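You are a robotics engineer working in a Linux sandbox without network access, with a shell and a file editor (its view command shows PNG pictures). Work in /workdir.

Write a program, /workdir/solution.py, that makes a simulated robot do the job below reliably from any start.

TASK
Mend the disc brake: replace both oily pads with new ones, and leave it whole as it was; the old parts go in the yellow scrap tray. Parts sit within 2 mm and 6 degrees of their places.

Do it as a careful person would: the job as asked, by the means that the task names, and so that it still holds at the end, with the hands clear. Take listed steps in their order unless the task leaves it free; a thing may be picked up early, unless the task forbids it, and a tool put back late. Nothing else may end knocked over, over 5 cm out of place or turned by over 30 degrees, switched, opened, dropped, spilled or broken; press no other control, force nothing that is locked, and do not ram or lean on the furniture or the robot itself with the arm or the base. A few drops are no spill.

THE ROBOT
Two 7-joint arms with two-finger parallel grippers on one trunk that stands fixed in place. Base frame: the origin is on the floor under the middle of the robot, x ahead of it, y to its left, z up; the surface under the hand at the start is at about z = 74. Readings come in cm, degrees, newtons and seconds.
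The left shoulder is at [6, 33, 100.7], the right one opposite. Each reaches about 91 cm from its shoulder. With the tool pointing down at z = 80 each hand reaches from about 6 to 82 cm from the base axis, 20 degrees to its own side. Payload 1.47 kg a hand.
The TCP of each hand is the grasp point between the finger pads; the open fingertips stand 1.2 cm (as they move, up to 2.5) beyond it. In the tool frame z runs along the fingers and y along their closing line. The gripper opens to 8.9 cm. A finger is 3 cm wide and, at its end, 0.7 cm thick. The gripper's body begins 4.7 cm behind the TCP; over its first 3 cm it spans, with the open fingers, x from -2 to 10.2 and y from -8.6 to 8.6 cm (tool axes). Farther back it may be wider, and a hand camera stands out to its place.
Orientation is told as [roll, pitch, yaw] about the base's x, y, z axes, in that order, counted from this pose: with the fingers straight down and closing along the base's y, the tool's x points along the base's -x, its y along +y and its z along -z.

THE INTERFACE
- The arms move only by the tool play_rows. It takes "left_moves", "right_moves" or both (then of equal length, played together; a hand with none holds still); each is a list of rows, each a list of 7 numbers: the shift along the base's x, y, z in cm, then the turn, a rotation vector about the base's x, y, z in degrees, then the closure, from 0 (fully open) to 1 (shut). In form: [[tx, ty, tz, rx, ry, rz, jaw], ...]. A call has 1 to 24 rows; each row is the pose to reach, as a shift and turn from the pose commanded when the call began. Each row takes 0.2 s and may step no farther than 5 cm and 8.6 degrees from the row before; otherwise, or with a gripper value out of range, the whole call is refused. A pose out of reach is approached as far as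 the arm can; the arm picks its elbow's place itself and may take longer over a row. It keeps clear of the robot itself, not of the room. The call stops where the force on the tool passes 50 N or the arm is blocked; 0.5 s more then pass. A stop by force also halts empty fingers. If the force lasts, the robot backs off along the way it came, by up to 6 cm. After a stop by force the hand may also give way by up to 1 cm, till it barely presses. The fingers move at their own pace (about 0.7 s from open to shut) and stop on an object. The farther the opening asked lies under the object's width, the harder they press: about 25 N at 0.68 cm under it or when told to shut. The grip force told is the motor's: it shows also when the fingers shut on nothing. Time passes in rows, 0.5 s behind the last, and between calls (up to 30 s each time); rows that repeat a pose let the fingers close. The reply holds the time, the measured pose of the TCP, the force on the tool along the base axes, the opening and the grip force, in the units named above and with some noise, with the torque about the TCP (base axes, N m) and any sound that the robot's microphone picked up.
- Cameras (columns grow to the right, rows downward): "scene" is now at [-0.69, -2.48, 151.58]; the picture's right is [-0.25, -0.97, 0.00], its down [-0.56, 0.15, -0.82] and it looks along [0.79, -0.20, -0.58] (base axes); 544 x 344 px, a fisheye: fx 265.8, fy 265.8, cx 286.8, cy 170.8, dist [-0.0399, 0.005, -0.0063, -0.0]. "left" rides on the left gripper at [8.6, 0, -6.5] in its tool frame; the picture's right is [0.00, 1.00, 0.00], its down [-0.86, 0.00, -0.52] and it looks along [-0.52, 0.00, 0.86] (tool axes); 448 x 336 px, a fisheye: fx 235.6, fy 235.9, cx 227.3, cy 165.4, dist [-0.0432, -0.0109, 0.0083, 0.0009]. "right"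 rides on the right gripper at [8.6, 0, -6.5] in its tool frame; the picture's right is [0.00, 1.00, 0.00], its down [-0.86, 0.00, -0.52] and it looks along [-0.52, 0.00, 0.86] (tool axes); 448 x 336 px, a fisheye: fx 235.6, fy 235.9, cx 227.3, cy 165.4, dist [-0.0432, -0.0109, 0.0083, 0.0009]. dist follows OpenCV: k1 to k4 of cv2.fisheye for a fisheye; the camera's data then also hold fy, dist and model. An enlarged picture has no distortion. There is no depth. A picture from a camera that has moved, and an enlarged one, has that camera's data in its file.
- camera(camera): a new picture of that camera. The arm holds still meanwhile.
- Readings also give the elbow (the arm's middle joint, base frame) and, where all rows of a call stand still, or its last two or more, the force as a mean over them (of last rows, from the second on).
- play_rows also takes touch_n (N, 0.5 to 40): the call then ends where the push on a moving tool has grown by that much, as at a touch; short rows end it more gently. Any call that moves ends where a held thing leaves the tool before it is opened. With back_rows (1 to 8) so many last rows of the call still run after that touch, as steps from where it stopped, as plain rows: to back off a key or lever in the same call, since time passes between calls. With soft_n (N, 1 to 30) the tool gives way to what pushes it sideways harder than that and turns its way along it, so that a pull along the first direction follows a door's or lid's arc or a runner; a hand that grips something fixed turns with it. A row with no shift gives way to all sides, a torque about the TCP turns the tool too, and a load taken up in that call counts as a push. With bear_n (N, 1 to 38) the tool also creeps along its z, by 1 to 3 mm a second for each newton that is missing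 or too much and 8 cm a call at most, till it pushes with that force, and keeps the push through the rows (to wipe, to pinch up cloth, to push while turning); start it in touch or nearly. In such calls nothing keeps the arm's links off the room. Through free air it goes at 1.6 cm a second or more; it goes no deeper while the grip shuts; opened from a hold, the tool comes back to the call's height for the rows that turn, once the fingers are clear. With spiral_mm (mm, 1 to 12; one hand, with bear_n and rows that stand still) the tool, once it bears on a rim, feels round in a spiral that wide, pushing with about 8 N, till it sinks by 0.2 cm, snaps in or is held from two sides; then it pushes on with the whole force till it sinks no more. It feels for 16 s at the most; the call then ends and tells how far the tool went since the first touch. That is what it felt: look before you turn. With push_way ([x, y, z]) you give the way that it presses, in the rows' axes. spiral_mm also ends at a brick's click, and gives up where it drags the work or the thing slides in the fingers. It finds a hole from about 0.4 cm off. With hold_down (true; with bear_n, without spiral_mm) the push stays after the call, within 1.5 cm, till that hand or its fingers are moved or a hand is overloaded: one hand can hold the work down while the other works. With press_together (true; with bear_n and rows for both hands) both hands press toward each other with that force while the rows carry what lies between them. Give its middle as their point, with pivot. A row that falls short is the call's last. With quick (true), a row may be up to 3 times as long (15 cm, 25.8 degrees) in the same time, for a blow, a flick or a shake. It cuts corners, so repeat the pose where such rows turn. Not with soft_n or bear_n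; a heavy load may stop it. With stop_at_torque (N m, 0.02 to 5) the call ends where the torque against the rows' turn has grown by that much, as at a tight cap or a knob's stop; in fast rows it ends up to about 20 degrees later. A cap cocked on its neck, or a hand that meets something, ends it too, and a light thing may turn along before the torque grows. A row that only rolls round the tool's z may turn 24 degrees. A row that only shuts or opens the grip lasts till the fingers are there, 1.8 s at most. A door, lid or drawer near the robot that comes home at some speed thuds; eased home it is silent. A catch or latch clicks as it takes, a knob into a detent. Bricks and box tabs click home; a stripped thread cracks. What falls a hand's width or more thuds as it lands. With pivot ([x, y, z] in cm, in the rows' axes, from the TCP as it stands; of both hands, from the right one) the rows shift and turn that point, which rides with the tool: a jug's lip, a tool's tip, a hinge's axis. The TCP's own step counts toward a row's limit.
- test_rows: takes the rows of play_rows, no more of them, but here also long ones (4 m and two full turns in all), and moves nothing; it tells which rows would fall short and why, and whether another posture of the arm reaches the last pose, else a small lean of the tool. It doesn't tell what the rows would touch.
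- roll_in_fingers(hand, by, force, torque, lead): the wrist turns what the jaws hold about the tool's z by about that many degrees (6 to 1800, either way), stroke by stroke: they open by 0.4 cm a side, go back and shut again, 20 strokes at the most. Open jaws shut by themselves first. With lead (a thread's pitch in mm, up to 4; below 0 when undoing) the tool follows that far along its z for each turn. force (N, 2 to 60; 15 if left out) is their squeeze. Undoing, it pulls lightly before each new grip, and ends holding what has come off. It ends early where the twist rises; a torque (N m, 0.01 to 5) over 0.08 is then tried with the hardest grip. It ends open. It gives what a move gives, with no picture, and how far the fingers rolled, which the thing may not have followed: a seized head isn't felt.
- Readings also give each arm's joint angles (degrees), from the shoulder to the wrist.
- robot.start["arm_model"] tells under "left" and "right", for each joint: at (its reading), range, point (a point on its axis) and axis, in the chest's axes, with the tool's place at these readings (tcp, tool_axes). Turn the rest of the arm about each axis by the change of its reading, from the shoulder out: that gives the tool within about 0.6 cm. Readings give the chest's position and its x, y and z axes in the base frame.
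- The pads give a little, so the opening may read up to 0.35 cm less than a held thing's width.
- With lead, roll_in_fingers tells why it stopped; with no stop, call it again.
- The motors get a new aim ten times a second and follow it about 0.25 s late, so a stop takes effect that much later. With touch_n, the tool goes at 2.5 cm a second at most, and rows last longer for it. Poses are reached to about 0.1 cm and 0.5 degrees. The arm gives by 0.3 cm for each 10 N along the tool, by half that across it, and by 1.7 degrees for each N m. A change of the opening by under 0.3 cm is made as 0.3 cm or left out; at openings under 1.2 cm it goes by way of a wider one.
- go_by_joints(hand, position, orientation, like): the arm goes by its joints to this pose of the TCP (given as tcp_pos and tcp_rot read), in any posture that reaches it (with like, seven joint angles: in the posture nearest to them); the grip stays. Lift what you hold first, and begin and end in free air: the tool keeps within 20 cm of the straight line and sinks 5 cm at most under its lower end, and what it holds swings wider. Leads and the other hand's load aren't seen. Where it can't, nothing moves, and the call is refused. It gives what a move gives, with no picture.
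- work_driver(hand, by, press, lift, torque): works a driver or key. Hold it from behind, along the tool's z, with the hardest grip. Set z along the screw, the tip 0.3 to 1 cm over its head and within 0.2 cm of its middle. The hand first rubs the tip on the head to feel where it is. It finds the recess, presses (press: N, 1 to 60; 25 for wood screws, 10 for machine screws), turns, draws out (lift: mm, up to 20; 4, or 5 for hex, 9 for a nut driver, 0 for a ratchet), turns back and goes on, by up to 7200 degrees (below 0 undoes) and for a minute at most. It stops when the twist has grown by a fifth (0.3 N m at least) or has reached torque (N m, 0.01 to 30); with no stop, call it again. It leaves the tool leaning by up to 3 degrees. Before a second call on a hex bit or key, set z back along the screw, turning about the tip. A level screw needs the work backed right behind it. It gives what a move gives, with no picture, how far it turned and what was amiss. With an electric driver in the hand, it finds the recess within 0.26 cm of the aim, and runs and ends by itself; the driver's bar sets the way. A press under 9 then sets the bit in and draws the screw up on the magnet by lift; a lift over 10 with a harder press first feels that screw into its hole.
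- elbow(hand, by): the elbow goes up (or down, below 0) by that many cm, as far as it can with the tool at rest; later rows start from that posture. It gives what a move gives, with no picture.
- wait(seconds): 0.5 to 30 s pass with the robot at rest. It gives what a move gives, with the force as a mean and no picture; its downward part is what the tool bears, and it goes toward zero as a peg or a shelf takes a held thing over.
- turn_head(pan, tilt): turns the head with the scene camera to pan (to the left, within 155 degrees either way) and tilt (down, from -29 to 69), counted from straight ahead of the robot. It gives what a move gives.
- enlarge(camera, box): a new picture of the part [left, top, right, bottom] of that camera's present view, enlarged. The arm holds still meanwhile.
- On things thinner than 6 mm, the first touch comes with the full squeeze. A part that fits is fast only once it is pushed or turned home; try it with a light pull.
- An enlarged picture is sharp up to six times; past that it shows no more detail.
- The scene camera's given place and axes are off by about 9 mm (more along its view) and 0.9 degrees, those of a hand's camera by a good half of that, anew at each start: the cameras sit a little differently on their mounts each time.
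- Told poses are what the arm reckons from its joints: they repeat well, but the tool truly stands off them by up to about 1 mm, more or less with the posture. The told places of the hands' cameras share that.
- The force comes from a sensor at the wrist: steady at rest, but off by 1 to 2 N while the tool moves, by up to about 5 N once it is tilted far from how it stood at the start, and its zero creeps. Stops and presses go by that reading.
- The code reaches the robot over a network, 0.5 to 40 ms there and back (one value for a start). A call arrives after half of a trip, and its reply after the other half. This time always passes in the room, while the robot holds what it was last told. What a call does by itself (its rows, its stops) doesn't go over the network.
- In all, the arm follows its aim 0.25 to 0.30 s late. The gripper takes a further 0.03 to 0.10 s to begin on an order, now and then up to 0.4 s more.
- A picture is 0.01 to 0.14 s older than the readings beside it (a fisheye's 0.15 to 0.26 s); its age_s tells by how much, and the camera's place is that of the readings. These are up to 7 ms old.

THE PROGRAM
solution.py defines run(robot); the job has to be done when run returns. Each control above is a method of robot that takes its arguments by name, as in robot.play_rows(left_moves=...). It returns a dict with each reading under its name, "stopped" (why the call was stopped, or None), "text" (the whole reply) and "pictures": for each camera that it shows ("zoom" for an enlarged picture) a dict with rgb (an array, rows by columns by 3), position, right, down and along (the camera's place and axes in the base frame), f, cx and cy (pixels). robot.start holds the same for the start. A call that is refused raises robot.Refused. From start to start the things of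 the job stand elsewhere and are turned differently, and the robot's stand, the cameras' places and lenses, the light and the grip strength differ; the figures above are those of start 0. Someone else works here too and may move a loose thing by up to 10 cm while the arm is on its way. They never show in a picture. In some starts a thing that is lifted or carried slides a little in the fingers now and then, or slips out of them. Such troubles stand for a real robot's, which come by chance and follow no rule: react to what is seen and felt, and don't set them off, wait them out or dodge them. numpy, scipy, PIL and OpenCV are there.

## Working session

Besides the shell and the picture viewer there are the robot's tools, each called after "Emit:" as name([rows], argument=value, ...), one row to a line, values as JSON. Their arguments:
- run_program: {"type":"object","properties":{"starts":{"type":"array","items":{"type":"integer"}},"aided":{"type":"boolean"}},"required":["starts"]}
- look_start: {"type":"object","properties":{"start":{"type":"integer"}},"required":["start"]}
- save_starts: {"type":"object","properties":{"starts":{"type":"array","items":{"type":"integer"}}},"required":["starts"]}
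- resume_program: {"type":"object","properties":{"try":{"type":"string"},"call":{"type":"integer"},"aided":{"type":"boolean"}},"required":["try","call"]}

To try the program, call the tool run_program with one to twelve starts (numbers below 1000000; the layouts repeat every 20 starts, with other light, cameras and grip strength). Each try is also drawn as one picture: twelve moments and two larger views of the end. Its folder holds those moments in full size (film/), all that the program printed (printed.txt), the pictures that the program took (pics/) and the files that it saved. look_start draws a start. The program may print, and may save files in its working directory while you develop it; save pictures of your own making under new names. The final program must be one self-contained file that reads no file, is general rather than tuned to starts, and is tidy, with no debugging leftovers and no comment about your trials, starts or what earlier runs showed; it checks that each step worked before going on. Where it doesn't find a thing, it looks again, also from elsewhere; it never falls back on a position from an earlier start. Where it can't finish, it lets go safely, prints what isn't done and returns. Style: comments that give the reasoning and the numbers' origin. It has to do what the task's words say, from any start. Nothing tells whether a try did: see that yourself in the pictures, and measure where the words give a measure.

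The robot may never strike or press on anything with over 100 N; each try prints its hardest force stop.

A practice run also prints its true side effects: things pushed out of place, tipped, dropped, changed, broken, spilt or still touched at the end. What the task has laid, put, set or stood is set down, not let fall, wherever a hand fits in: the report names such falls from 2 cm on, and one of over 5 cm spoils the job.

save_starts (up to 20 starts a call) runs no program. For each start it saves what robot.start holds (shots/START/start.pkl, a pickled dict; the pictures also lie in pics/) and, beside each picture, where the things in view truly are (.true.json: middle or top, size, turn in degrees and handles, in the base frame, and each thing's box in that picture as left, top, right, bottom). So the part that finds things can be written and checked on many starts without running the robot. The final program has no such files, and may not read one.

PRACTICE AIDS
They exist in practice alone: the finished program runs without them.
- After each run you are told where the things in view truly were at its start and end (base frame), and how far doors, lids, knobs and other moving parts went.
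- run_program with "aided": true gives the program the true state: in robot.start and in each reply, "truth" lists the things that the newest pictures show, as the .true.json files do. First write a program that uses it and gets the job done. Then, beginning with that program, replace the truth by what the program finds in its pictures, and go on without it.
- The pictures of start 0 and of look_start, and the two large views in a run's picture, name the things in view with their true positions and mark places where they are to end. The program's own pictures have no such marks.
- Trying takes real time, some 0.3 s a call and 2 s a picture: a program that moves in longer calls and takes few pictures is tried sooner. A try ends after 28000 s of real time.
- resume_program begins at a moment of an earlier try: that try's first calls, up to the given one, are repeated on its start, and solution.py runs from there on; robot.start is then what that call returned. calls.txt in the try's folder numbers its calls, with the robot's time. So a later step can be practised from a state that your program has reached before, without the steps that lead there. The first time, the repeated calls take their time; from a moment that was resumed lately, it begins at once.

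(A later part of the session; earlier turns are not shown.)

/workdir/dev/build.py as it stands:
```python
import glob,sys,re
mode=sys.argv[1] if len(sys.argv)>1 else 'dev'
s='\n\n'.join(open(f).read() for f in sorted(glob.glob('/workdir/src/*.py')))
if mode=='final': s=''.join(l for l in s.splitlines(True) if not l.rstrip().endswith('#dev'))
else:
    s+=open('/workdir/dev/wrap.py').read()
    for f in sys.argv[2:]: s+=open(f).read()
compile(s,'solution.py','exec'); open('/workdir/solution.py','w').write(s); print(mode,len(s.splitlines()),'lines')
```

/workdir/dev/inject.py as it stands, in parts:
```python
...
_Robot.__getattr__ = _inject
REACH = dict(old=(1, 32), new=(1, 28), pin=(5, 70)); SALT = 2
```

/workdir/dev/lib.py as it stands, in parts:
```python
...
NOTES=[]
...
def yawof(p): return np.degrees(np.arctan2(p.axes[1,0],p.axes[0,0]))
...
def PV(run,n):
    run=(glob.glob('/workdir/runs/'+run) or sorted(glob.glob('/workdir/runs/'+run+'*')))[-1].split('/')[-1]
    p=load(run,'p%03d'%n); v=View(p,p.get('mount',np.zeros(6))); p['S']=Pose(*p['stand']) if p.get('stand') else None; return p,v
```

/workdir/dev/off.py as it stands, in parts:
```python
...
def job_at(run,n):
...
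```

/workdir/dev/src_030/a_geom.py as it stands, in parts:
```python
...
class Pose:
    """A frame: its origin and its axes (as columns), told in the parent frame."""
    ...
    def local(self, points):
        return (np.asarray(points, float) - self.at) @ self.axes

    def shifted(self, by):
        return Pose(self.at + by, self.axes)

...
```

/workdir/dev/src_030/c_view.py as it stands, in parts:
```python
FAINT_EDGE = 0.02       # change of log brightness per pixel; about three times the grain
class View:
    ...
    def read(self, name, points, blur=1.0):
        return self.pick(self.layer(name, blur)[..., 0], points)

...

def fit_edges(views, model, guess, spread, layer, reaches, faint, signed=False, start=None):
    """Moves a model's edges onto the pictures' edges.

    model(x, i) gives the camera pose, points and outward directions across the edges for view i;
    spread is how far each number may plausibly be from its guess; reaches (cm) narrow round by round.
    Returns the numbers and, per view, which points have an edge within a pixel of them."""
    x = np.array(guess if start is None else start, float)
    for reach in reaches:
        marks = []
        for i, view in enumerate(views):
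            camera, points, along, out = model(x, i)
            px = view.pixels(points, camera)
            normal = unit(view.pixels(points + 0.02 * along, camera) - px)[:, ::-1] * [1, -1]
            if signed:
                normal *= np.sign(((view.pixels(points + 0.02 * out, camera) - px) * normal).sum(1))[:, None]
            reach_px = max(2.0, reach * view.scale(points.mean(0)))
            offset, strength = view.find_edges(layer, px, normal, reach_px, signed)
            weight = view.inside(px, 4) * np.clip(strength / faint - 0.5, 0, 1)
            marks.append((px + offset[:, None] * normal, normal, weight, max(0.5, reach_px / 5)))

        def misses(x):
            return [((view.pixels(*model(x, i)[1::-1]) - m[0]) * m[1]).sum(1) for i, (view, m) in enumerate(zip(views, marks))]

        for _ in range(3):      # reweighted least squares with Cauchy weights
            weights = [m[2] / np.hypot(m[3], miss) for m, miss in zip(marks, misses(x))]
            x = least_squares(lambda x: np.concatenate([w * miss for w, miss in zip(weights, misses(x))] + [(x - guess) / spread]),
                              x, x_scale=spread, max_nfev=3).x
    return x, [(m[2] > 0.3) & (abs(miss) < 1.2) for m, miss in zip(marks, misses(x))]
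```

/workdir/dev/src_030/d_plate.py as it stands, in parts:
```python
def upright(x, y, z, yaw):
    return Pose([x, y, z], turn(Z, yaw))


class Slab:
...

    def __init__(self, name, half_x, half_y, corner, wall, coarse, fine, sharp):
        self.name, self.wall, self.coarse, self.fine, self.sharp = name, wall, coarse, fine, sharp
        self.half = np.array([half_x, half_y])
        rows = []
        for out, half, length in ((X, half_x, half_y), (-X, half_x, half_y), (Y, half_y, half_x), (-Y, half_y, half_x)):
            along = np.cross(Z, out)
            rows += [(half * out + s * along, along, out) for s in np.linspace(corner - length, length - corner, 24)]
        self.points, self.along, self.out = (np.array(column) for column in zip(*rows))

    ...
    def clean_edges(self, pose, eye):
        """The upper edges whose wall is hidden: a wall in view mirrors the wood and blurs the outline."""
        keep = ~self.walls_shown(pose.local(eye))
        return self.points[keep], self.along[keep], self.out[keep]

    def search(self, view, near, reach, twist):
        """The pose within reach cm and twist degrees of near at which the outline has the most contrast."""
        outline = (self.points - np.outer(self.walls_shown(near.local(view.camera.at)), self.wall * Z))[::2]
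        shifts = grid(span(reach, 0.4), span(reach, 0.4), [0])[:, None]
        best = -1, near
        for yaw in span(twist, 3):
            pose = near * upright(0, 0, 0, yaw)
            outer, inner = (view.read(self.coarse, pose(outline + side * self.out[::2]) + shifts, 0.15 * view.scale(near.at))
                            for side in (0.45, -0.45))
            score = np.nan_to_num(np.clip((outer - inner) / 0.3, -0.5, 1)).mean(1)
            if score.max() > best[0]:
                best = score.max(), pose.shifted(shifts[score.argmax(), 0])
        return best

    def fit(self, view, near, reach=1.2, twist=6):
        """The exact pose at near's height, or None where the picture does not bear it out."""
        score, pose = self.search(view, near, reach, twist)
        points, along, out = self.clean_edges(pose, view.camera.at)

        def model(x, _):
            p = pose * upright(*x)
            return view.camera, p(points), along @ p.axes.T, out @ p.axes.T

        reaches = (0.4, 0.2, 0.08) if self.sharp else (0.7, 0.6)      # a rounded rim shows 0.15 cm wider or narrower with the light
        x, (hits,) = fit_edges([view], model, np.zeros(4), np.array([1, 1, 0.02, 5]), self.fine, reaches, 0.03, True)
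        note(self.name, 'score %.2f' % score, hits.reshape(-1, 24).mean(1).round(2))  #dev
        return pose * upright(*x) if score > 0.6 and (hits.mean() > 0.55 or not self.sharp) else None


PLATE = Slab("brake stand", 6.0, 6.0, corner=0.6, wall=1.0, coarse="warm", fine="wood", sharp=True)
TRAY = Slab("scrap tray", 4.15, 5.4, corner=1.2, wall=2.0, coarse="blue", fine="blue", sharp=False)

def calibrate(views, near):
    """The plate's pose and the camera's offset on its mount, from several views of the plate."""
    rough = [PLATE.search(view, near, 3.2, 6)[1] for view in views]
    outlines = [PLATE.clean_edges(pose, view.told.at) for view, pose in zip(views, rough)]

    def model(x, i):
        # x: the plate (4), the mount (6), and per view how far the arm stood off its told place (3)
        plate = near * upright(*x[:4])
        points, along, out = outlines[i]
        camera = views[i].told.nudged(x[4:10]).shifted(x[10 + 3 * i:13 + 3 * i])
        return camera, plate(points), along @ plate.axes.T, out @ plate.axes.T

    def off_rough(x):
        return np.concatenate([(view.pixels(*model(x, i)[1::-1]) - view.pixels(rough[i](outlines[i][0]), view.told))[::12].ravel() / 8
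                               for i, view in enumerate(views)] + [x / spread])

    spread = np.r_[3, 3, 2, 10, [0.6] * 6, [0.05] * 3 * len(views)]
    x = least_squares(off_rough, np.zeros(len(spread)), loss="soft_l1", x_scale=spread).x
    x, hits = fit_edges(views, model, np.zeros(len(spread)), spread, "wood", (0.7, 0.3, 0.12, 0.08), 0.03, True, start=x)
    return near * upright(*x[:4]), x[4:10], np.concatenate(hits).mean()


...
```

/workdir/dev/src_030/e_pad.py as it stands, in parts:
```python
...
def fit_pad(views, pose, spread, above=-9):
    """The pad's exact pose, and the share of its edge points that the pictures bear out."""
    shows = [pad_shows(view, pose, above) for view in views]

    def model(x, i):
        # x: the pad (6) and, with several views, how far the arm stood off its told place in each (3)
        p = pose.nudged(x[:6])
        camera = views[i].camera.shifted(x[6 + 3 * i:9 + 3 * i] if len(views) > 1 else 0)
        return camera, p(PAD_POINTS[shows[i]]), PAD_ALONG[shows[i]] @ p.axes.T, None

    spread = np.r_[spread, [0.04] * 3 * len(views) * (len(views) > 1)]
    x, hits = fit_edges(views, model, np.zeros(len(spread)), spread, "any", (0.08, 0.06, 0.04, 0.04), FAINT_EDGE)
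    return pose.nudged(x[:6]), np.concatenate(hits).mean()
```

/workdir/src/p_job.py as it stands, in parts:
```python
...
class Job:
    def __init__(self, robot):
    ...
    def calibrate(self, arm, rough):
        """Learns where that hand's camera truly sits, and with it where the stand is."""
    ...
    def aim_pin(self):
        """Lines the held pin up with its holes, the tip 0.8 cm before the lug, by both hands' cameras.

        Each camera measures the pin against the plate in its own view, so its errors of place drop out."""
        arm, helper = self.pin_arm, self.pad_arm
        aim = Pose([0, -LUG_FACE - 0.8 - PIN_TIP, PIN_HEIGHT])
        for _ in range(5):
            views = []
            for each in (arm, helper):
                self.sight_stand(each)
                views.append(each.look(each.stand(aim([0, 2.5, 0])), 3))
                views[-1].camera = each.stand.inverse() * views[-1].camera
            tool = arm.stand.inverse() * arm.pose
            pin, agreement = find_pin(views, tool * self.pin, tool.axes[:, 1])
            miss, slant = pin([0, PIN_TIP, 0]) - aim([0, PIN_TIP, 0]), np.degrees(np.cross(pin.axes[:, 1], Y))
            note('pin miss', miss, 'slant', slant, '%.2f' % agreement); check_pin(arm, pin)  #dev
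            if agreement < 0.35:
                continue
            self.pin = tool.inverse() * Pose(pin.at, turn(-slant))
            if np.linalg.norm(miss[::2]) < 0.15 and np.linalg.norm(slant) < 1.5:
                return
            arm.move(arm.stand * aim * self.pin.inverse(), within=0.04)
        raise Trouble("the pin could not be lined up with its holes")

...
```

Emit:
run_program(starts=[125,128,129,130,131,132], aided=true)

```text
start 125: the program ran to its end; ended at 386 s after 375 calls; force stops 0; side effects: none; picture: runs/033_start125/film.png
truly, at the start (base frame, cm): new silver pad middle [45.5, 19.0, 77.3], turned -90.0 degrees; new silver pad middle [45.5, 13.0, 77.3], turned 90.0 degrees; pad pin middle [45.5, 1.7, 82.3], turned 0.0 degrees; oily pad middle [45.5, 2.5, 81.9], turned -90.0 degrees; oily pad middle [45.5, 1.5, 81.9], turned 90.0 degrees; scrap tray top [44.5, -14.5, 75.3], turned -90.0 degrees; yellow scrap tray middle [44.5, -14.5, 75.9], turned -90.0 degrees; brake caliper middle [45.5, 2.0, 78.8], turned -90.0 degrees; brake board middle [43.5, 2.0, 75.1], turned -90.0 degrees; brake leaflet middle [68.6, 4.9, 87.3], turned -87.0 degrees; green lead middle [58.7, -41.0, 74.3]
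truly, at the end (base frame, cm): new silver pad middle [45.6, 2.4, 81.9], turned -90.0 degrees; new silver pad middle [45.6, 1.4, 81.9], turned 90.0 degrees; pad pin middle [37.6, -9.1, 75.5], turned 2.0 degrees; oily pad middle [44.6, -17.2, 75.7], turned -89.0 degrees; oily pad middle [44.5, -13.0, 75.7], turned -90.0 degrees; scrap tray top [44.6, -14.5, 75.3], turned -90.0 degrees; yellow scrap tray middle [44.6, -14.5, 75.9], turned -90.0 degrees; brake caliper middle [45.6, 1.9, 78.8], turned -90.0 degrees; brake board middle [43.6, 2.0, 75.1], turned -90.0 degrees; brake leaflet middle [68.6, 4.9, 87.3], turned -87.0 degrees; green lead middle [58.7, -41.0, 74.3]
Stopped because the pin could not be lined up with its holes. Not done: put the pin back; press the pin home.

start 128: the program ran to its end; ended at 376 s after 364 calls; force stops 0; side effects: none; picture: runs/033_start128/film.png
truly, at the start (base frame, cm): new silver pad middle [45.5, 24.0, 77.3], turned -90.0 degrees; new silver pad middle [45.5, 18.0, 77.3], turned 90.0 degrees; pad pin middle [45.5, 6.7, 82.3], turned 0.0 degrees; oily pad middle [45.5, 7.5, 81.9], turned -90.0 degrees; oily pad middle [45.5, 6.5, 81.9], turned 90.0 degrees; scrap tray top [44.5, -9.5, 75.3], turned -90.0 degrees; yellow scrap tray middle [44.5, -9.5, 75.9], turned -90.0 degrees; brake caliper middle [45.5, 7.0, 78.8], turned -90.0 degrees; brake board middle [43.5, 7.0, 75.1], turned -90.0 degrees; brake leaflet middle [67.1, 14.3, 87.3], turned -91.0 degrees
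truly, at the end (base frame, cm): new silver pad middle [45.6, 7.3, 81.9], turned -90.0 degrees; new silver pad middle [45.6, 6.3, 81.9], turned 90.0 degrees; pad pin middle [45.6, 6.5, 82.3], turned 0.0 degrees; oily pad middle [44.6, -6.9, 75.6], turned -90.0 degrees; oily pad middle [44.7, -12.0, 75.6], turned -90.0 degrees; scrap tray top [44.6, -9.5, 75.3], turned -90.0 degrees; brake caliper middle [45.6, 6.8, 78.8], turned -90.0 degrees; brake board middle [43.6, 7.0, 75.1], turned -90.0 degrees; yellow scrap tray middle [44.6, -9.5, 75.9], turned -90.0 degrees; brake leaflet middle [67.1, 14.3, 87.3], turned -91.0 degrees

start 129: the program ran to its end; ended at 386 s after 377 calls; force stops 0; side effects: none; picture: runs/033_start129/film.png
truly, at the start (base frame, cm): new silver pad middle [45.5, 14.0, 77.3], turned -90.0 degrees; new silver pad middle [45.5, 8.0, 77.3], turned 90.0 degrees; pad pin middle [45.5, -3.3, 82.3], turned 0.0 degrees; oily pad middle [45.5, -2.5, 81.9], turned -90.0 degrees; oily pad middle [45.5, -3.5, 81.9], turned 90.0 degrees; scrap tray top [44.5, -19.5, 75.3], turned -90.0 degrees; yellow scrap tray middle [44.5, -19.5, 75.9], turned -90.0 degrees; brake caliper middle [45.5, -3.0, 78.8], turned -90.0 degrees; brake board middle [43.5, -3.0, 75.1], turned -90.0 degrees; brake leaflet middle [67.2, -0.6, 87.3], turned -92.0 degrees; green lead middle [58.7, -46.0, 74.3]
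truly, at the end (base frame, cm): new silver pad middle [45.7, -2.8, 81.9], turned -90.0 degrees; new silver pad middle [45.6, -3.8, 81.9], turned 90.0 degrees; pad pin middle [45.6, -3.6, 82.3], turned 0.0 degrees; oily pad middle [44.7, -17.2, 75.6], turned -90.0 degrees; oily pad middle [44.6, -22.2, 75.6], turned -90.0 degrees; scrap tray top [44.6, -19.5, 75.3], turned -90.0 degrees; brake caliper middle [45.6, -3.3, 78.8], turned -90.0 degrees; brake board middle [43.6, -3.0, 75.1], turned -90.0 degrees; brake leaflet middle [67.2, -0.6, 87.3], turned -92.0 degrees; yellow scrap tray middle [44.6, -19.5, 75.9], turned -90.0 degrees

start 130: the program ran to its end; ended at 392 s after 390 calls; force stops 0; side effects: none; picture: runs/033_start130/film.png
truly, at the start (base frame, cm): new silver pad middle [45.5, 19.0, 77.3], turned -90.0 degrees; new silver pad middle [45.5, 13.0, 77.3], turned 90.0 degrees; pad pin middle [45.5, 1.7, 82.3], turned 0.0 degrees; oily pad middle [45.5, 2.5, 81.9], turned -90.0 degrees; oily pad middle [45.5, 1.5, 81.9], turned 90.0 degrees; scrap tray top [44.5, -14.5, 75.3], turned -90.0 degrees; yellow scrap tray middle [44.5, -14.5, 75.9], turned -90.0 degrees; brake caliper middle [45.5, 2.0, 78.8], turned -90.0 degrees; brake board middle [43.5, 2.0, 75.1], turned -90.0 degrees; brake leaflet middle [67.1, 4.1, 87.3], turned -90.0 degrees; green lead middle [58.7, -41.0, 74.3]
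truly, at the end (base frame, cm): new silver pad middle [45.6, 1.9, 81.9], turned -92.0 degrees; new silver pad middle [45.6, 1.0, 81.9], turned 89.0 degrees; pad pin middle [45.6, 1.1, 82.3], turned -2.0 degrees; oily pad middle [44.7, -12.3, 75.6], turned -90.0 degrees; oily pad middle [44.6, -17.3, 75.6], turned -90.0 degrees; scrap tray top [44.6, -14.5, 75.3], turned -90.0 degrees; brake caliper middle [45.6, 1.4, 78.8], turned -92.0 degrees; brake board middle [43.6, 2.0, 75.1], turned -90.0 degrees; brake leaflet middle [67.1, 4.1, 87.3], turned -90.0 degrees; yellow scrap tray middle [44.6, -14.5, 75.9], turned -90.0 degrees

start 131: the program ran to its end; ended at 380 s after 362 calls; force stops 0; side effects: none; picture: runs/033_start131/film.png
truly, at the start (base frame, cm): new silver pad middle [45.5, 29.0, 77.3], turned -90.0 degrees; new silver pad middle [45.5, 23.0, 77.3], turned 90.0 degrees; pad pin middle [45.5, 11.6, 82.3], turned 0.0 degrees; oily pad middle [45.5, 12.5, 81.9], turned -90.0 degrees; oily pad middle [45.5, 11.5, 81.9], turned 90.0 degrees; scrap tray top [44.5, -4.5, 75.3], turned -90.0 degrees; brake caliper middle [45.5, 12.0, 78.8], turned -90.0 degrees; brake board middle [43.5, 12.0, 75.1], turned -90.0 degrees; yellow scrap tray middle [44.5, -4.5, 75.9], turned -90.0 degrees; brake leaflet middle [68.8, 14.6, 87.3], turned -87.0 degrees
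truly, at the end (base frame, cm): new silver pad middle [45.7, 12.2, 81.9], turned -90.0 degrees; new silver pad middle [45.7, 11.3, 81.9], turned 90.0 degrees; pad pin middle [45.7, 11.4, 82.3], turned 0.0 degrees; oily pad middle [44.8, -2.2, 75.7], turned 90.0 degrees; oily pad middle [44.7, -7.0, 75.6], turned -90.0 degrees; scrap tray top [44.6, -4.5, 75.3], turned -90.0 degrees; brake caliper middle [45.7, 11.7, 78.8], turned -90.0 degrees; brake board middle [43.6, 12.0, 75.1], turned -90.0 degrees; yellow scrap tray middle [44.6, -4.5, 75.9], turned -90.0 degrees; brake leaflet middle [68.8, 14.6, 87.3], turned -87.0 degrees

start 132: the program ran to its end; ended at 370 s after 363 calls; force stops 0; side effects: none; picture: runs/033_start132/film.png
truly, at the start (base frame, cm): new silver pad middle [55.5, 14.0, 77.3], turned -90.0 degrees; new silver pad middle [55.5, 8.0, 77.3], turned 90.0 degrees; pad pin middle [55.5, -3.3, 82.3], turned 0.0 degrees; oily pad middle [55.5, -2.5, 81.9], turned -90.0 degrees; oily pad middle [55.5, -3.5, 81.9], turned 90.0 degrees; scrap tray top [54.5, -19.5, 75.3], turned -90.0 degrees; brake caliper middle [55.5, -3.0, 78.8], turned -90.0 degrees; brake board middle [53.5, -3.0, 75.1], turned -90.0 degrees; yellow scrap tray middle [54.5, -19.5, 75.9], turned -90.0 degrees; brake leaflet middle [79.2, 1.3, 87.3], turned -93.0 degrees
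truly, at the end (base frame, cm): new silver pad middle [55.6, -2.7, 81.9], turned -90.0 degrees; new silver pad middle [55.6, -3.7, 81.9], turned 90.0 degrees; pad pin middle [55.6, -3.5, 82.3], turned 0.0 degrees; oily pad middle [54.5, -17.1, 75.6], turned -91.0 degrees; oily pad middle [54.5, -22.2, 75.6], turned -91.0 degrees; scrap tray top [54.6, -19.5, 75.3], turned -90.0 degrees; brake caliper middle [55.6, -3.2, 78.8], turned -90.0 degrees; brake board middle [53.5, -3.0, 75.1], turned -90.0 degrees; yellow scrap tray middle [54.6, -19.5, 75.9], turned -90.0 degrees; brake leaflet middle [79.2, 1.3, 87.3], turned -93.0 degrees
```

```bash
cd /workdir; grep -n "== put the pin" -A70 runs/033_start125/log.txt | cut -c1-220; grep -n "pulled\|grip right\|head out" runs/033_start125/log.txt
```

```text
151:316 327.6 == put the pin back
152-317 327.6 brake stand score 1.00 [1. 1. 1. 1.]
153-317 327.6    stand err left [-0.06  0.07  0.  ] yaw 0.1 (-90) [45.6, 1.9, 78.8]
154-325 337.0 brake stand score 0.86 [0.42 0.   1.   0.96]
155-325 337.0    stand err right [ 0.31 -0.06  0.05] yaw 0.0 (-90) [45.6, 1.9, 78.8]
156-327 337.0 brake stand score 0.91 [0.71 1.   0.79]
157-327 337.0    stand err left [-0.07  0.1  -0.02] yaw 0.1 (-90) [45.6, 1.9, 78.8]
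158-328 337.0 pin score 0.66 [0.76, 0.95]
159-328 337.0 pin miss [-0.01 -0.03  0.25] slant [-0.12  0.    0.02] 0.76
160-328 337.0    pin err [-0.11  0.02  0.17] 90 0.0
161-332 341.2 brake stand score 0.87 [1.   0.58 1.   1.  ]
162-332 341.2    stand err right [ 0.12 -0.05  0.05] yaw 0.1 (-90) [45.6, 1.9, 78.8]
163-334 341.2 brake stand score 0.93 [0.71 1.  ]
164-334 341.2    stand err left [-0.06  0.09 -0.02] yaw 0.1 (-90) [45.6, 1.9, 78.8]
165-335 341.2 pin score 0.66 [0.82, 0.8]
166-335 341.2 pin miss [ 0.07 -0.01 -0.19] slant [-0.14  0.   -0.14] 0.80
167-335 341.2    pin err [-0.03  0.14  0.03] 90 1.0
168-339 345.6 brake stand score 0.87 [0.58 0.08 1.   1.  ]
169-339 345.6    stand err right [ 0.31 -0.05  0.06] yaw 0.0 (-90) [45.6, 1.9, 78.8]
170-341 345.6 brake stand score 0.91 [0.67 1.  ]
171-341 345.6    stand err left [-0.06  0.08 -0.02] yaw 0.1 (-90) [45.6, 1.9, 78.8]
172-342 345.6 pin score 0.67 [0.8, 0.91]
173-342 345.6 pin miss [-0.15 -0.08  0.2 ] slant [-0.21  0.   -0.27] 0.80
174-342 345.6    pin err [-0.13  0.07  0.22] 90 1.0
175-346 350.0 brake stand score 0.88 [1.   0.5  1.   0.96]
176-346 350.0    stand err right [ 0.09 -0.05  0.06] yaw 0.0 (-90) [45.6, 1.9, 78.8]
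177-348 350.0 brake stand score 0.91 [0.62 1.   0.79]
178-348 350.0    stand err left [-0.05  0.09 -0.03] yaw 0.1 (-90) [45.6, 1.9, 78.8]
179-349 350.0 pin score 0.68 [0.77, 0.84]
180-349 350.0 pin miss [ 0.22  0.02 -0.09] slant [-0.09  0.   -0.06] 0.77
181-349 350.0    pin err [0.02 0.07 0.04] 90 0.0
182-353 354.4 brake stand score 0.87 [0.46 0.04 1.   0.96]
183-353 354.4    stand err right [ 0.3  -0.04  0.05] yaw 0.1 (-90) [45.6, 1.9, 78.8]
184-355 354.4 brake stand score 0.92 [0.62 1.   0.79]
185-355 354.4    stand err left [-0.05  0.1  -0.04] yaw 0.1 (-90) [45.6, 1.9, 78.8]
186-356 354.4 pin score 0.67 [0.8, 0.94]
187-356 354.4 pin miss [-0.07 -0.08  0.18] slant [ 0.05 -0.    0.25] 0.80
188-356 354.4    pin err [-0.08  0.07  0.22] 90 0.0
189-359 358.8 Traceback (most recent call last):
190-  File "solution.py", line 1544, in run
191-    steps[0][1]()
192-    ~~~~~~~~~~~^^
193-  File "solution.py", line 1109, in return_pin
194-    self.start_pin()
195-    ~~~~~~~~~~~~~~^^
196-  File "solution.py", line 1084, in start_pin
197-    self.aim_pin()
198-    ~~~~~~~~~~~~^^
199-  File "solution.py", line 1073, in aim_pin
200-    raise Trouble("the pin could not be lined up with its holes")
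201-<run_path>.Trouble: the pin could not be lined up with its holes
202-
203-366 375.6       creep 1.42 [ 0.02 -0.11  0.  ] [0. 0. 0.]
204-367 376.6       creep 1.19 [0.02 0.   0.  ] [ 0.5  0.1 -0.2]
205-368 377.5       creep 1.02 [ 0.02 -0.01  0.  ] [0.2 0.2 0.1]
206-369 378.5       creep 0.80 [0.06 0.   0.  ] [0.1 0.1 0.1]
207-370 379.4       creep 0.60 [0.02 0.01 0.  ] [0.3 0.4 0.1]
208-371 380.4       creep 0.39 [-0.02 -0.02  0.  ] [0.3 0.6 0. ]
209-372 381.3       creep 0.39 [-0.02  0.    0.  ] [-1.8 -0.6  5.7]
210-375 385.6 end; cpu 31
13: 63  73.1 head out -0.04 0.98
14: 67  77.4 grip right 1.08 [ 2.1 -0.7  0.6]
15: 68  79.0 pulled [3.3 4.8 0.8] 1.08
18: 73  82.4 head out 1.14 0.98
19: 77  87.5 grip right 0.96 [ 1.  -0.9  0.4]
21: 78  89.9 pulled [ 0.7 -0.1  0.8] 0.96
```

```bash
cd /workdir; cat dev/show.py; cat dev/off.py; python3 dev/show.py 2 640 033_start125:325,332,327,326
```

```text
exec(open('/workdir/dev/lib.py').read())
ims=[]
for a in sys.argv[3:]:
    r,ns=a.split(':')
    for n in ns.split(','): ims.append(draw(PV(r,int(n))[1],size=int(sys.argv[2]),label=r[4:]+' '+n,gain=1.5))
tile(ims,int(sys.argv[1]))
exec(open('/workdir/dev/lib.py').read())
import re,os,types
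for f in ('m_arm','n_grasp','p_job'): exec(compile(open(f'/workdir/src/{f}.py').read(),f,'exec'))
check_pad=check_stand=check_pin=lambda *a:None
def _unpack(v): return Pose(v[1], v[2]) if isinstance(v, tuple) and isinstance(v[0], str) else [_unpack(x) for x in v] if isinstance(v, list) else v
def job_at(run,n):
    first=pickle.load(open(f'/workdir/runs/{run}/start.pkl','rb')); job=Job(types.SimpleNamespace(start=first))
    f=open(f'/workdir/runs/{run}/states.pkl','rb')
    while True:
        k,js,arms=pickle.load(f)
        if k==n: break
    up=lambda d:{k:_unpack(v) for k,v in d.items()}
    vars(job).update(up(js))
    for a,d in zip(job.arms,arms): vars(a).update(up(d))
    return job
def loose_at(run,n,spot,kind):
    job=job_at(run,n); ns=sorted(k for k in (int(f.split('/p')[-1][:-4]) for f in glob.glob(f'/workdir/runs/{run}/p[0-9]*.pkl')) if k<=n)
    P=[PV(run,k) for k in ns[-3:]]; views=[v for p,v in P]; S=job.pad_arm.stand
    while True:
        ns=ns[:-3]; W=[PV(run,j)[1] for j in ns[-3:]]
        if W[0].focal<.6*views[0].focal: break
    wood=np.nanmedian([view.pick(view.layer("any",2),S(ring(9)-Z)) for view in W],axis=(0,1))
    return job,views,S(spot),wood,P[-1][0]
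```

View /workdir/pics/m.png

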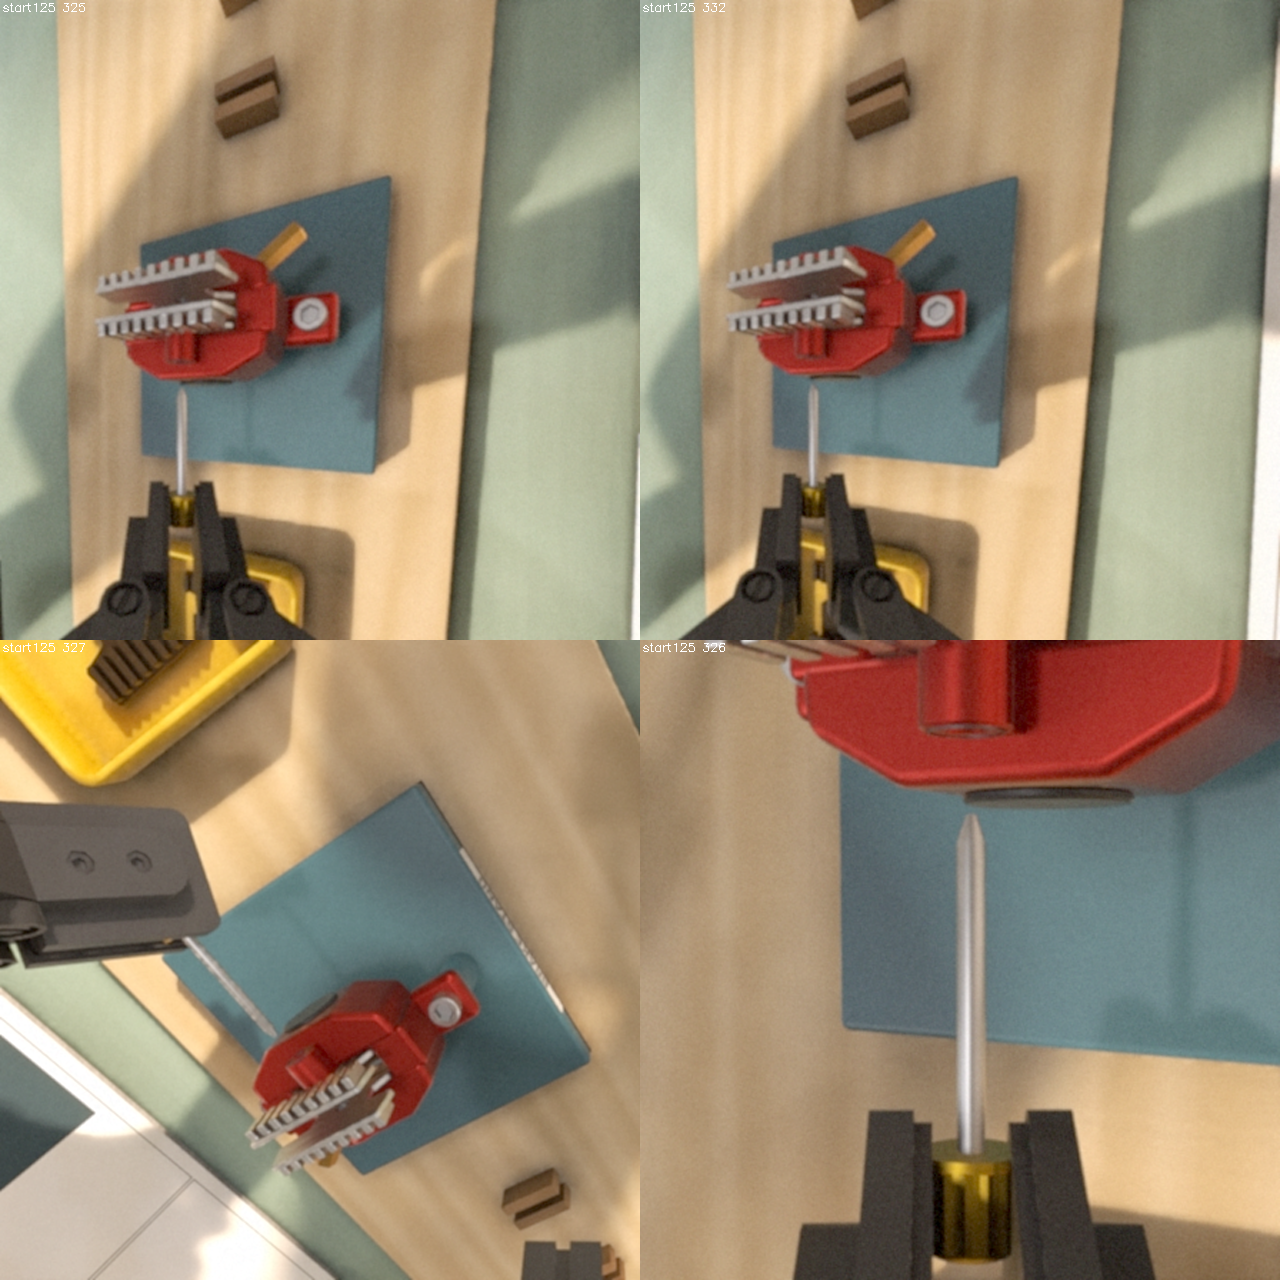

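```bash
cd /workdir; cat dev/lib.py; cat > dev/t_pl.py <<'E'
exec(open('/workdir/dev/off.py').read())
run='033_start125'
p,v=PV(run,325); S=Pose(*p['stand'])
job=job_at(run,332); 
f=PLATE.fit(v,S); print(f.at-S.at)
for nm in ('warm','wood','red','bright'):
    for side in (1,-1):
        print(nm,side)
        for y in (-4.5,-2,4,):
            xs=side*(6+np.arange(-.5,.81,.1))
            print('   ',y,v.read(nm,S(np.c_[xs,0*xs+y,0*xs])))
E
python3 dev/t_pl.py
```

```text
import glob,pickle,sys,time
NOTES=[]
def note(*a): NOTES.append(' '.join(map(str,a)))
for f in sorted(glob.glob('/workdir/src/[a-h]_*.py')): exec(compile(open(f).read(),f,'exec'))
np.set_printoptions(suppress=True,linewidth=170,precision=3)
def load(run,n): return pickle.load(open(f'/workdir/runs/{run}/{n}.pkl','rb'))
def truth(p,name): return [t for t in p['truth'] if t['name']==name]
RUNS=[r.split('/')[-1] for r in sorted(glob.glob('/workdir/runs/01[45]_*'))]
def yawof(p): return np.degrees(np.arctan2(p.axes[1,0],p.axes[0,0]))
def tile(ims,cols,name='/workdir/pics/m.png'):
    H=max(i.shape[0] for i in ims);W=max(i.shape[1] for i in ims)
    M=np.zeros((-(-len(ims)//cols)*H,cols*W,3),np.uint8)
    for k,i in enumerate(ims): M[k//cols*H:k//cols*H+i.shape[0],k%cols*W:k%cols*W+i.shape[1]]=i
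    cv2.imwrite(name,M)
def draw(view,pts=None,hits=None,size=None,label='',gain=1.3):
    im=(255*(view.rgb[:,:,::-1]/255)**(1/gain)).astype(np.uint8).copy(); k=1 if size is None else size/im.shape[1]
    im=cv2.resize(im,None,fx=k,fy=k,interpolation=cv2.INTER_AREA if k<1 else cv2.INTER_CUBIC)
    if pts is not None:
        for i,u in enumerate(view.pixels(pts)): cv2.circle(im,tuple(np.int32(((u+.5)*k-.5)*16)),12,(0,255,0) if hits is None or hits[i] else (255,0,255),-1,cv2.LINE_AA,4)
    cv2.putText(im,label,(2,11),0,.4,(255,255,255),1); return im
M=pickle.load(open('/workdir/dev/mounts.pkl','rb')); R0=np.diag([-1.,1,-1])
def tcp(p,h): s=p['state']; return Pose(s[h+'_tcp_pos'],Rotation.from_euler('xyz',s[h+'_tcp_rot'],degrees=True).as_matrix()@R0)
def V(r,n):
    p=load(r,n); return p,View(p,M[r,p['hand']][2] if p['hand']!='scene' else np.zeros(6))
def padpic(v,P,size=400,label='',above=-9): return draw(v,P(PAD_POINTS[pad_shows(v,P,above)]),None,size,label)
def PV(run,n):
    run=(glob.glob('/workdir/runs/'+run) or sorted(glob.glob('/workdir/runs/'+run+'*')))[-1].split('/')[-1]
    p=load(run,'p%03d'%n); v=View(p,p.get('mount',np.zeros(6))); p['S']=Pose(*p['stand']) if p.get('stand') else None; return p,v
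[ 0.244 -0.012  0.006]
warm 1
    -4.5 [-0.29  -0.277 -0.279 -0.277 -0.241 -0.003  0.315  0.446  0.478  0.498  0.521  0.524  0.526  0.534]
    -2 [-0.204 -0.2   -0.178 -0.177 -0.109  0.005  0.286  0.47   0.52   0.536  0.587  0.622  0.637  0.649]
    4 [-0.278 -0.25  -0.247 -0.246 -0.21   0.037  0.353  0.549  0.613  0.626  0.661  0.675  0.661  0.651]
warm -1
    -4.5 [-0.237 -0.223 -0.181 -0.08   0.077  0.241  0.366  0.442  0.442  0.475  0.484  0.488  0.486  0.484]
    -2 [-0.277 -0.274 -0.242 -0.145  0.013  0.184  0.327  0.424  0.47   0.488  0.495  0.496  0.497  0.499]
    4 [0.123 0.123 0.12  0.12  0.12  0.129 0.128 0.128 0.129 0.129 0.154 0.143 0.135 0.132]
wood 1
    -4.5 [0.173 0.182 0.179 0.179 0.179 0.277 0.471 0.585 0.654 0.732 0.788 0.828 0.849 0.874]
    -2 [0.169 0.171 0.185 0.177 0.195 0.248 0.384 0.494 0.581 0.637 0.684 0.722 0.714 0.712]
    4 [0.106 0.123 0.128 0.128 0.138 0.264 0.467 0.62  0.77  0.866 0.941 0.983 1.01  1.038]
wood -1
    -4.5 [0.154 0.162 0.186 0.253 0.378 0.539 0.685 0.788 0.788 0.852 0.896 0.927 0.951 0.971]
    -2 [0.131 0.131 0.15  0.214 0.341 0.512 0.676 0.795 0.867 0.912 0.944 0.967 0.983 0.996]
    4 [0.685 0.681 0.689 0.688 0.681 0.67  0.669 0.674 0.677 0.677 0.683 0.694 0.704 0.713]
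red 1
    -4.5 [-0.258 -0.26  -0.268 -0.267 -0.24  -0.078  0.118  0.197  0.223  0.232  0.225  0.229  0.232  0.238]
    -2 [-0.158 -0.16  -0.156 -0.153 -0.126 -0.063  0.092  0.188  0.225  0.229  0.241  0.271  0.27   0.271]
    4 [-0.228 -0.212 -0.225 -0.24  -0.22  -0.049  0.15   0.257  0.279  0.271  0.278  0.284  0.274  0.264]
red -1
    -4.5 [-0.169 -0.167 -0.141 -0.074  0.018  0.101  0.157  0.188  0.188  0.199  0.2    0.204  0.204  0.208]
    -2 [-0.216 -0.219 -0.198 -0.128 -0.022  0.075  0.144  0.187  0.206  0.21   0.21   0.209  0.208  0.21 ]
    4 [0.073 0.079 0.081 0.082 0.079 0.083 0.078 0.077 0.079 0.079 0.093 0.084 0.077 0.075]
bright 1
    -4.5 [4.649 4.649 4.642 4.631 4.487 4.27  4.284 4.34  4.412 4.504 4.559 4.603 4.627 4.647]
    -2 [4.278 4.282 4.291 4.241 4.155 4.138 4.12  4.15  4.254 4.331 4.355 4.37  4.348 4.334]
    4 [4.098 4.14  4.17  4.174 4.119 4.14  4.223 4.284 4.44  4.549 4.602 4.633 4.674 4.712]
bright -1
    -4.5 [4.301 4.297 4.301 4.334 4.412 4.51  4.59  4.644 4.644 4.687 4.728 4.758 4.785 4.806]
    -2 [4.306 4.292 4.295 4.336 4.428 4.541 4.624 4.671 4.707 4.739 4.768 4.792 4.807 4.818]
    4 [4.917 4.91  4.925 4.923 4.915 4.884 4.885 4.893 4.895 4.895 4.864 4.898 4.926 4.945]
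```

```bash
cd /workdir; cat > dev/t_pl2.py <<'E'
exec(open('/workdir/dev/off.py').read())
from multiprocessing import Pool
cv2.setNumThreads(1)
jobs=[]
for lg in sorted(glob.glob('/workdir/runs/03[123]_*/log.txt')):
    run=lg.split('/')[-2]
    for l in open(lg):
        m=re.match(r'\s*(\d+)\s+\S+ brake stand score',l)
        if m: jobs.append((run,int(m[1])))
def fitv(self,view,near,mode):
    score,pose=self.search(view,near,1.2,6)
    points,along,out=self.clean_edges(pose,view.camera.at)
    def model(x,_):
        p=pose*upright(*x); return view.camera,p(points),along@p.axes.T,out@p.axes.T
    sp=np.array([1,1,.02,5]); z=np.zeros(4)
    if mode==0: x,(h,)=fit_edges([view],model,z,sp,'wood',(.4,.2,.08),.03,True)
    else:
        x,_=fit_edges([view],model,z,sp,'warm',(.6,.3),.03,True)
        x,(h,)=fit_edges([view],model,z,sp,'wood',(.15,.08),.03,True,start=x)
    return pose*upright(*x),h.mean()
def one(j):
    try: p,v=PV(*j)
    except Exception as e: return None
    S=p['S']; a,ha=fitv(PLATE,v,S,0); b,hb=fitv(PLATE,v,S,1)
    return j,p['hand'],S.local(a.at),S.local(b.at),ha,hb,yawof(a)-yawof(b)
if __name__=='__main__':
    with Pool(6) as P: R=[r for r in P.map(one,jobs) if r]
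    print(len(R)); d=np.array([np.linalg.norm(r[2]-r[3]) for r in R]); print(np.percentile(d,[50,90,99,100]))
    print('hits',np.percentile([r[4] for r in R],[0,1,10,50]),np.percentile([r[5] for r in R],[0,1,10,50]))
    for r,dd in zip(R,d):
        if dd>.04: print(r[0],r[1],r[2],r[3],'%.2f %.2f %.2f'%r[4:])
E
nproc; time OMP_NUM_THREADS=1 python3 dev/t_pl2.py
```

```text
2
692
[0.001 0.003 0.016 0.221]
hits [0.594 0.75  0.812 1.   ] [0.719 0.764 0.812 1.   ]
('032_start126', 344) right [0.012 0.03  0.014] [-0.029  0.03   0.014] 0.73 0.75 -0.01
('033_start125', 325) right [ 0.244 -0.012  0.006] [ 0.026 -0.013  0.011] 0.59 0.91 -0.01
('033_start125', 339) right [ 0.198 -0.002  0.009] [-0.023 -0.     0.006] 0.67 0.89 0.05
('033_start125', 353) right [ 0.207  0.001 -0.009] [ 0.004  0.002 -0.013] 0.61 0.91 0.04
real	0m39.609s
user	1m8.675s
sys	0m9.200s
```

```bash
cd /workdir; cp src/d_plate.py dev/d_plate_old.py; python3 - <<'E'
p='src/d_plate.py'; s=open(p).read()
s=s.replace('''    def __init__(self, name, half_x, half_y, corner, wall, coarse, fine, sharp):
        self.name, self.wall, self.coarse, self.fine, self.sharp = name, wall, coarse, fine, sharp
''','''    def __init__(self, name, half_x, half_y, corner, wall, colour, sharp):
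        self.name, self.wall, self.colour, self.sharp = name, wall, colour, sharp
''')
s=s.replace("view.read(self.coarse,","view.read(self.colour,")
s=s.replace('''        reaches = (0.4, 0.2, 0.08) if self.sharp else (0.7, 0.6)      # a rounded rim shows 0.15 cm wider or narrower with the light
        x, (hits,) = fit_edges([view], model, np.zeros(4), np.array([1, 1, 0.02, 5]), self.fine, reaches, 0.03, True)
''','''        # Colour finds the outline, for a shadow beside it does not count there; brightness then sharpens it.
        # A rounded rim shows 0.15 cm wider or narrower with the light, so for that the colour has to do.
        fit = functools.partial(fit_edges, [view], model, np.zeros(4), np.array([1, 1, 0.02, 5]), signed=True)
        x, (hits,) = fit(self.colour, (0.7, 0.6))
        if self.sharp:
            x, (hits,) = fit("wood", (0.15, 0.08), start=x)
''')
s=s.replace('coarse="warm", fine="wood", sharp=True','colour="warm", sharp=True').replace('coarse="blue", fine="blue", sharp=False','colour="blue", sharp=False')
s=s.replace('''    x, hits = fit_edges(views, model, np.zeros(len(spread)), spread, "wood", (0.7, 0.3, 0.12, 0.08), 0.03, True, start=x)
''','''    for layer, reaches in (("warm", (0.7, 0.3)), ("wood", (0.15, 0.08))):
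        x, hits = fit_edges(views, model, np.zeros(len(spread)), spread, layer, reaches, signed=True, start=x)
''')
open(p,'w').write(s)
p='src/c_view.py'; s=open(p).read()
s=s.replace("def fit_edges(views, model, guess, spread, layer, reaches, faint, signed=False, start=None):","def fit_edges(views, model, guess, spread, layer, reaches, signed=False, start=None):")
s=s.replace('''    x = np.array(guess if start is None else start, float)
''','''    x = np.array(guess if start is None else start, float)
    faint = FAINT_EDGE * (1.5 if signed else 1)          # signed edges are those of large things, and bolder
''')
open(p,'w').write(s)
for p in ('src/e_pad.py','src/f_pin.py'):
    s=open(p).read(); assert s.count(', FAINT_EDGE)')==1; open(p,'w').write(s.replace(', FAINT_EDGE)',')'))
p='src/p_job.py'; s=open(p).read()
s=s.replace('''        for _ in range(5):
            views = []
            for each in (arm, helper):''','''        for near_enough in (0.15, 0.15, 0.15, 0.22, 0.3):        # the tip's cone finds the hole from 0.15 cm off
            views = []
            for each in (arm, helper):''')
s=s.replace("np.linalg.norm(miss[::2]) < 0.15 and","np.linalg.norm(miss[::2]) < near_enough and")
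open(p,'w').write(s)
E
cat > dev/t_pl3.py <<'E'
exec(open('/workdir/dev/off.py').read())
from multiprocessing import Pool
cv2.setNumThreads(1)
jobs=[];cal=[]
for lg in sorted(glob.glob('/workdir/runs/03[123]_*/log.txt')):
    run=lg.split('/')[-2]; L=open(lg).read().split('\n'); last=0
    for i,l in enumerate(L):
        m=re.match(r'\s*(\d+)\s+\S+ brake stand score',l)
        if m: jobs.append((run,int(m[1])))
        m=re.match(r'\s*(\d+)\s+\S+ calibrated (\w+) \[(.*?)\] \[(.*?)\] (\S+)',l)
        if m: cal.append((run,int(m[1]),m[2],np.array(m[3].split(),float),np.array(m[4].split(),float),float(m[5])))
def one(j):
    p,v=PV(*j); S=p['S']; NOTES.clear(); b=PLATE.fit(v,S)
    try: a=[x for x in job_at(j[0],j[1]+1).arms if x.name==p['hand']][0].stand
    except EOFError: return None
    return j,p['hand'],S.local(a.at),None if b is None else S.local(b.at),NOTES[-1]
def c(j):
    run,n,hand,at,mount,ag=j
    ns=sorted(k for k in (int(f.split('/p')[-1][:-4]) for f in glob.glob(f'/workdir/runs/{run}/p[0-9]*.pkl')) if k<=n)
    P=[PV(run,k) for k in ns]; views=[v for p,v in P if p['hand']==hand][1:]
    S=[x for x in job_at(run,n+1).arms if x.name==hand][0].stand
    s,m,a=calibrate(views,S.shifted([.5,-.4,.3]))
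    return run,hand,len(views),np.linalg.norm(s.at-S.at),abs(m-mount).max(),ag,a
if __name__=='__main__':
    with Pool(2) as P: R=[r for r in P.map(one,jobs) if r]; C=P.map(c,cal)
    print(len(R),sum(r[3] is None for r in R)); d=np.array([np.linalg.norm(r[2]-r[3]) for r in R]); print(np.percentile(d,[50,90,99,100]))
    for r,dd in zip(R,d):
        if dd>.03: print(*r)
    print(np.percentile([x[3:] for x in C],[0,10,50,90,100],axis=0))
    for x in C:
        if x[3]>.03 or x[4]>.05: print(x)
E
time OMP_NUM_THREADS=1 python3 dev/t_pl3.py
```

```text
692 0
[0.001 0.003 0.018 0.221]
('032_start126', 324) right [ 0.194 -0.017  0.027] [ 0.162 -0.018  0.03 ] brake stand score 0.88 [0.88 0.46 1.   0.96]
('032_start126', 344) right [0.012 0.03  0.014] [-0.028  0.03   0.014] brake stand score 0.79 [0.92 0.5  1.   0.58]
('033_start125', 325) right [ 0.244 -0.012  0.006] [ 0.026 -0.013  0.011] brake stand score 0.86 [1.   0.67 1.   0.96]
('033_start125', 339) right [ 0.198 -0.002  0.009] [-0.023 -0.     0.006] brake stand score 0.87 [1.   0.58 1.   0.96]
('033_start125', 353) right [ 0.207  0.001 -0.009] [ 0.004  0.002 -0.013] brake stand score 0.87 [1.   0.67 1.   0.96]
[[0.    0.005 0.889 0.875]
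 [0.001 0.008 0.904 0.902]
 [0.003 0.017 0.915 0.913]
 [0.016 0.047 0.923 0.923]
 [0.101 0.096 0.934 0.934]]
('032_start121', 'right', 6, np.float64(0.036027940921590076), np.float64(0.033341176398411526), 0.8888888888888888, np.float64(0.8869047619047619))
('032_start122', 'right', 6, np.float64(0.013118062498906246), np.float64(0.08084767421818295), 0.9126984126984127, np.float64(0.875))
('032_start20', 'right', 6, np.float64(0.008162860804541075), np.float64(0.05549273427200763), 0.9107142857142857, np.float64(0.9107142857142857))
('033_start131', 'right', 6, np.float64(0.1009796713484591), np.float64(0.0955342068898628), 0.9041666666666667, np.float64(0.9020833333333333))
real	1m6.864s
user	1m53.035s
sys	0m14.732s
```

```bash
cd /workdir; grep -h "calibrated right" -A1 runs/033_start131/log.txt runs/031_start111/log.txt runs/032_start11/log.txt| cut -c1-200; cat > dev/t_pl4.py <<'E'
exec(open('/workdir/dev/t_pl3.py').read().split("if __name__")[0])
for j in cal:
    if j[0] in('033_start131','032_start122') and j[2]=='right':
        run,n,hand,at,mount,ag=j
        ns=sorted(k for k in (int(f.split('/p')[-1][:-4]) for f in glob.glob(f'/workdir/runs/{run}/p[0-9]*.pkl')) if k<=n)
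        P=[PV(run,k) for k in ns]; views=[v for p,v in P if p['hand']==hand][1:]
        S=[x for x in job_at(run,n+1).arms if x.name==hand][0].stand
        print(run,S.at,mount,ag)
        for d in ([.5,-.4,.3],[0,0,0],[-.4,.3,-.5],[.1,.2,.8]):
            s,m,a=calibrate(views,S.shifted(d)); print('  ',s.at,m,a)
E
python3 dev/t_pl4.py
```

```text
 27  35.7 calibrated right [45.43 11.97 75.95] [ 0.03 -0.71 -0.03 -0.23  0.01  0.13] 0.9041666666666667
 27  35.7    stand err right [-0.07 -0.03 -0.  ] yaw -0.0 (-90) [45.5, 12.0, 78.8]
--
 27  30.7 calibrated right [45.58 11.92 75.96] [-0.26 -0.11 -0.22  0.32 -0.42  0.51] 0.9146825396825397
 27  30.7    stand err right [ 0.08 -0.08  0.01] yaw 0.0 (-90) [45.5, 12.0, 78.8]
--
 27  35.5 calibrated right [45.53 12.01 76.06] [0.01 0.13 0.21 0.02 0.28 0.58] 0.9206349206349206
 27  35.5    stand err right [0.03 0.01 0.11] yaw -0.0 (-90) [45.5, 12.0, 78.8]
032_start122 [45.545  1.992 76.012] [-0.5  -0.7   0.17 -0.98  0.36  0.06] 0.9126984126984127
   [45.539  1.996 76.001] [-0.469 -0.686  0.172 -0.944  0.279  0.099] 0.875
   [45.538  1.996 76.   ] [-0.468 -0.685  0.173 -0.942  0.277  0.098] 0.875
   [45.538  1.991 76.024] [-0.464 -0.715  0.138 -1.028  0.271  0.068] 0.8708333333333333
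   [45.538  1.996 76.003] [-0.469 -0.685  0.17  -0.943  0.278  0.098] 0.875
033_start131 [45.432 11.97  75.947] [ 0.03 -0.71 -0.03 -0.23  0.01  0.13] 0.9041666666666667
   [45.431 11.983 75.846] [ 0.055 -0.732  0.066 -0.201 -0.058  0.171] 0.9020833333333333
   [45.434 11.99  75.806] [ 0.002 -0.731  0.1   -0.163  0.076  0.056] 0.8991228070175439
   [45.434 11.992 75.791] [ 0.002 -0.736  0.115 -0.16   0.075  0.06 ] 0.9013157894736842
   [45.431 11.983 75.851] [ 0.047 -0.735  0.06  -0.212 -0.036  0.152] 0.9020833333333333
```

```bash
cd /workdir; python3 - <<'E'
p='src/d_plate.py'; s=open(p).read()
s=s.replace('''    for layer, reaches in (("warm", (0.7, 0.3)), ("wood", (0.15, 0.08))):
        x, hits = fit_edges(views, model, np.zeros(len(spread)), spread, layer, reaches, signed=True, start=x)
''','''    x, hits = fit_edges(views, model, np.zeros(len(spread)), spread, "wood", (0.7, 0.3, 0.12, 0.08), signed=True, start=x)
''')
open(p,'w').write(s)
E
python3 dev/t_pl4.py; python3 dev/build.py dev dev/inject.py; sed -i 's/SALT = 2/SALT = 3/' solution.py
```

```text
032_start122 [45.545  1.992 76.012] [-0.5  -0.7   0.17 -0.98  0.36  0.06] 0.9126984126984127
   [45.544  1.992 76.012] [-0.502 -0.694  0.17  -0.973  0.355  0.061] 0.9126984126984127
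   [45.544  1.992 76.01 ] [-0.502 -0.692  0.172 -0.967  0.355  0.061] 0.9126984126984127
   [45.544  1.989 76.034] [-0.498 -0.725  0.138 -1.064  0.349  0.032] 0.9083333333333333
   [45.544  1.991 76.017] [-0.503 -0.694  0.164 -0.978  0.357  0.058] 0.9126984126984127
033_start131 [45.432 11.97  75.947] [ 0.03 -0.71 -0.03 -0.23  0.01  0.13] 0.9041666666666667
   [45.432 11.97  75.948] [ 0.03  -0.706 -0.035 -0.235  0.006  0.133] 0.9041666666666667
   [45.435 11.974 75.931] [-0.008 -0.69  -0.02  -0.185  0.099  0.061] 0.8991228070175439
   [45.435 11.974 75.928] [-0.01  -0.691 -0.017 -0.183  0.102  0.067] 0.8991228070175439
   [45.432 11.97  75.95 ] [ 0.031 -0.706 -0.037 -0.235  0.005  0.129] 0.9041666666666667
dev 1653 lines
```

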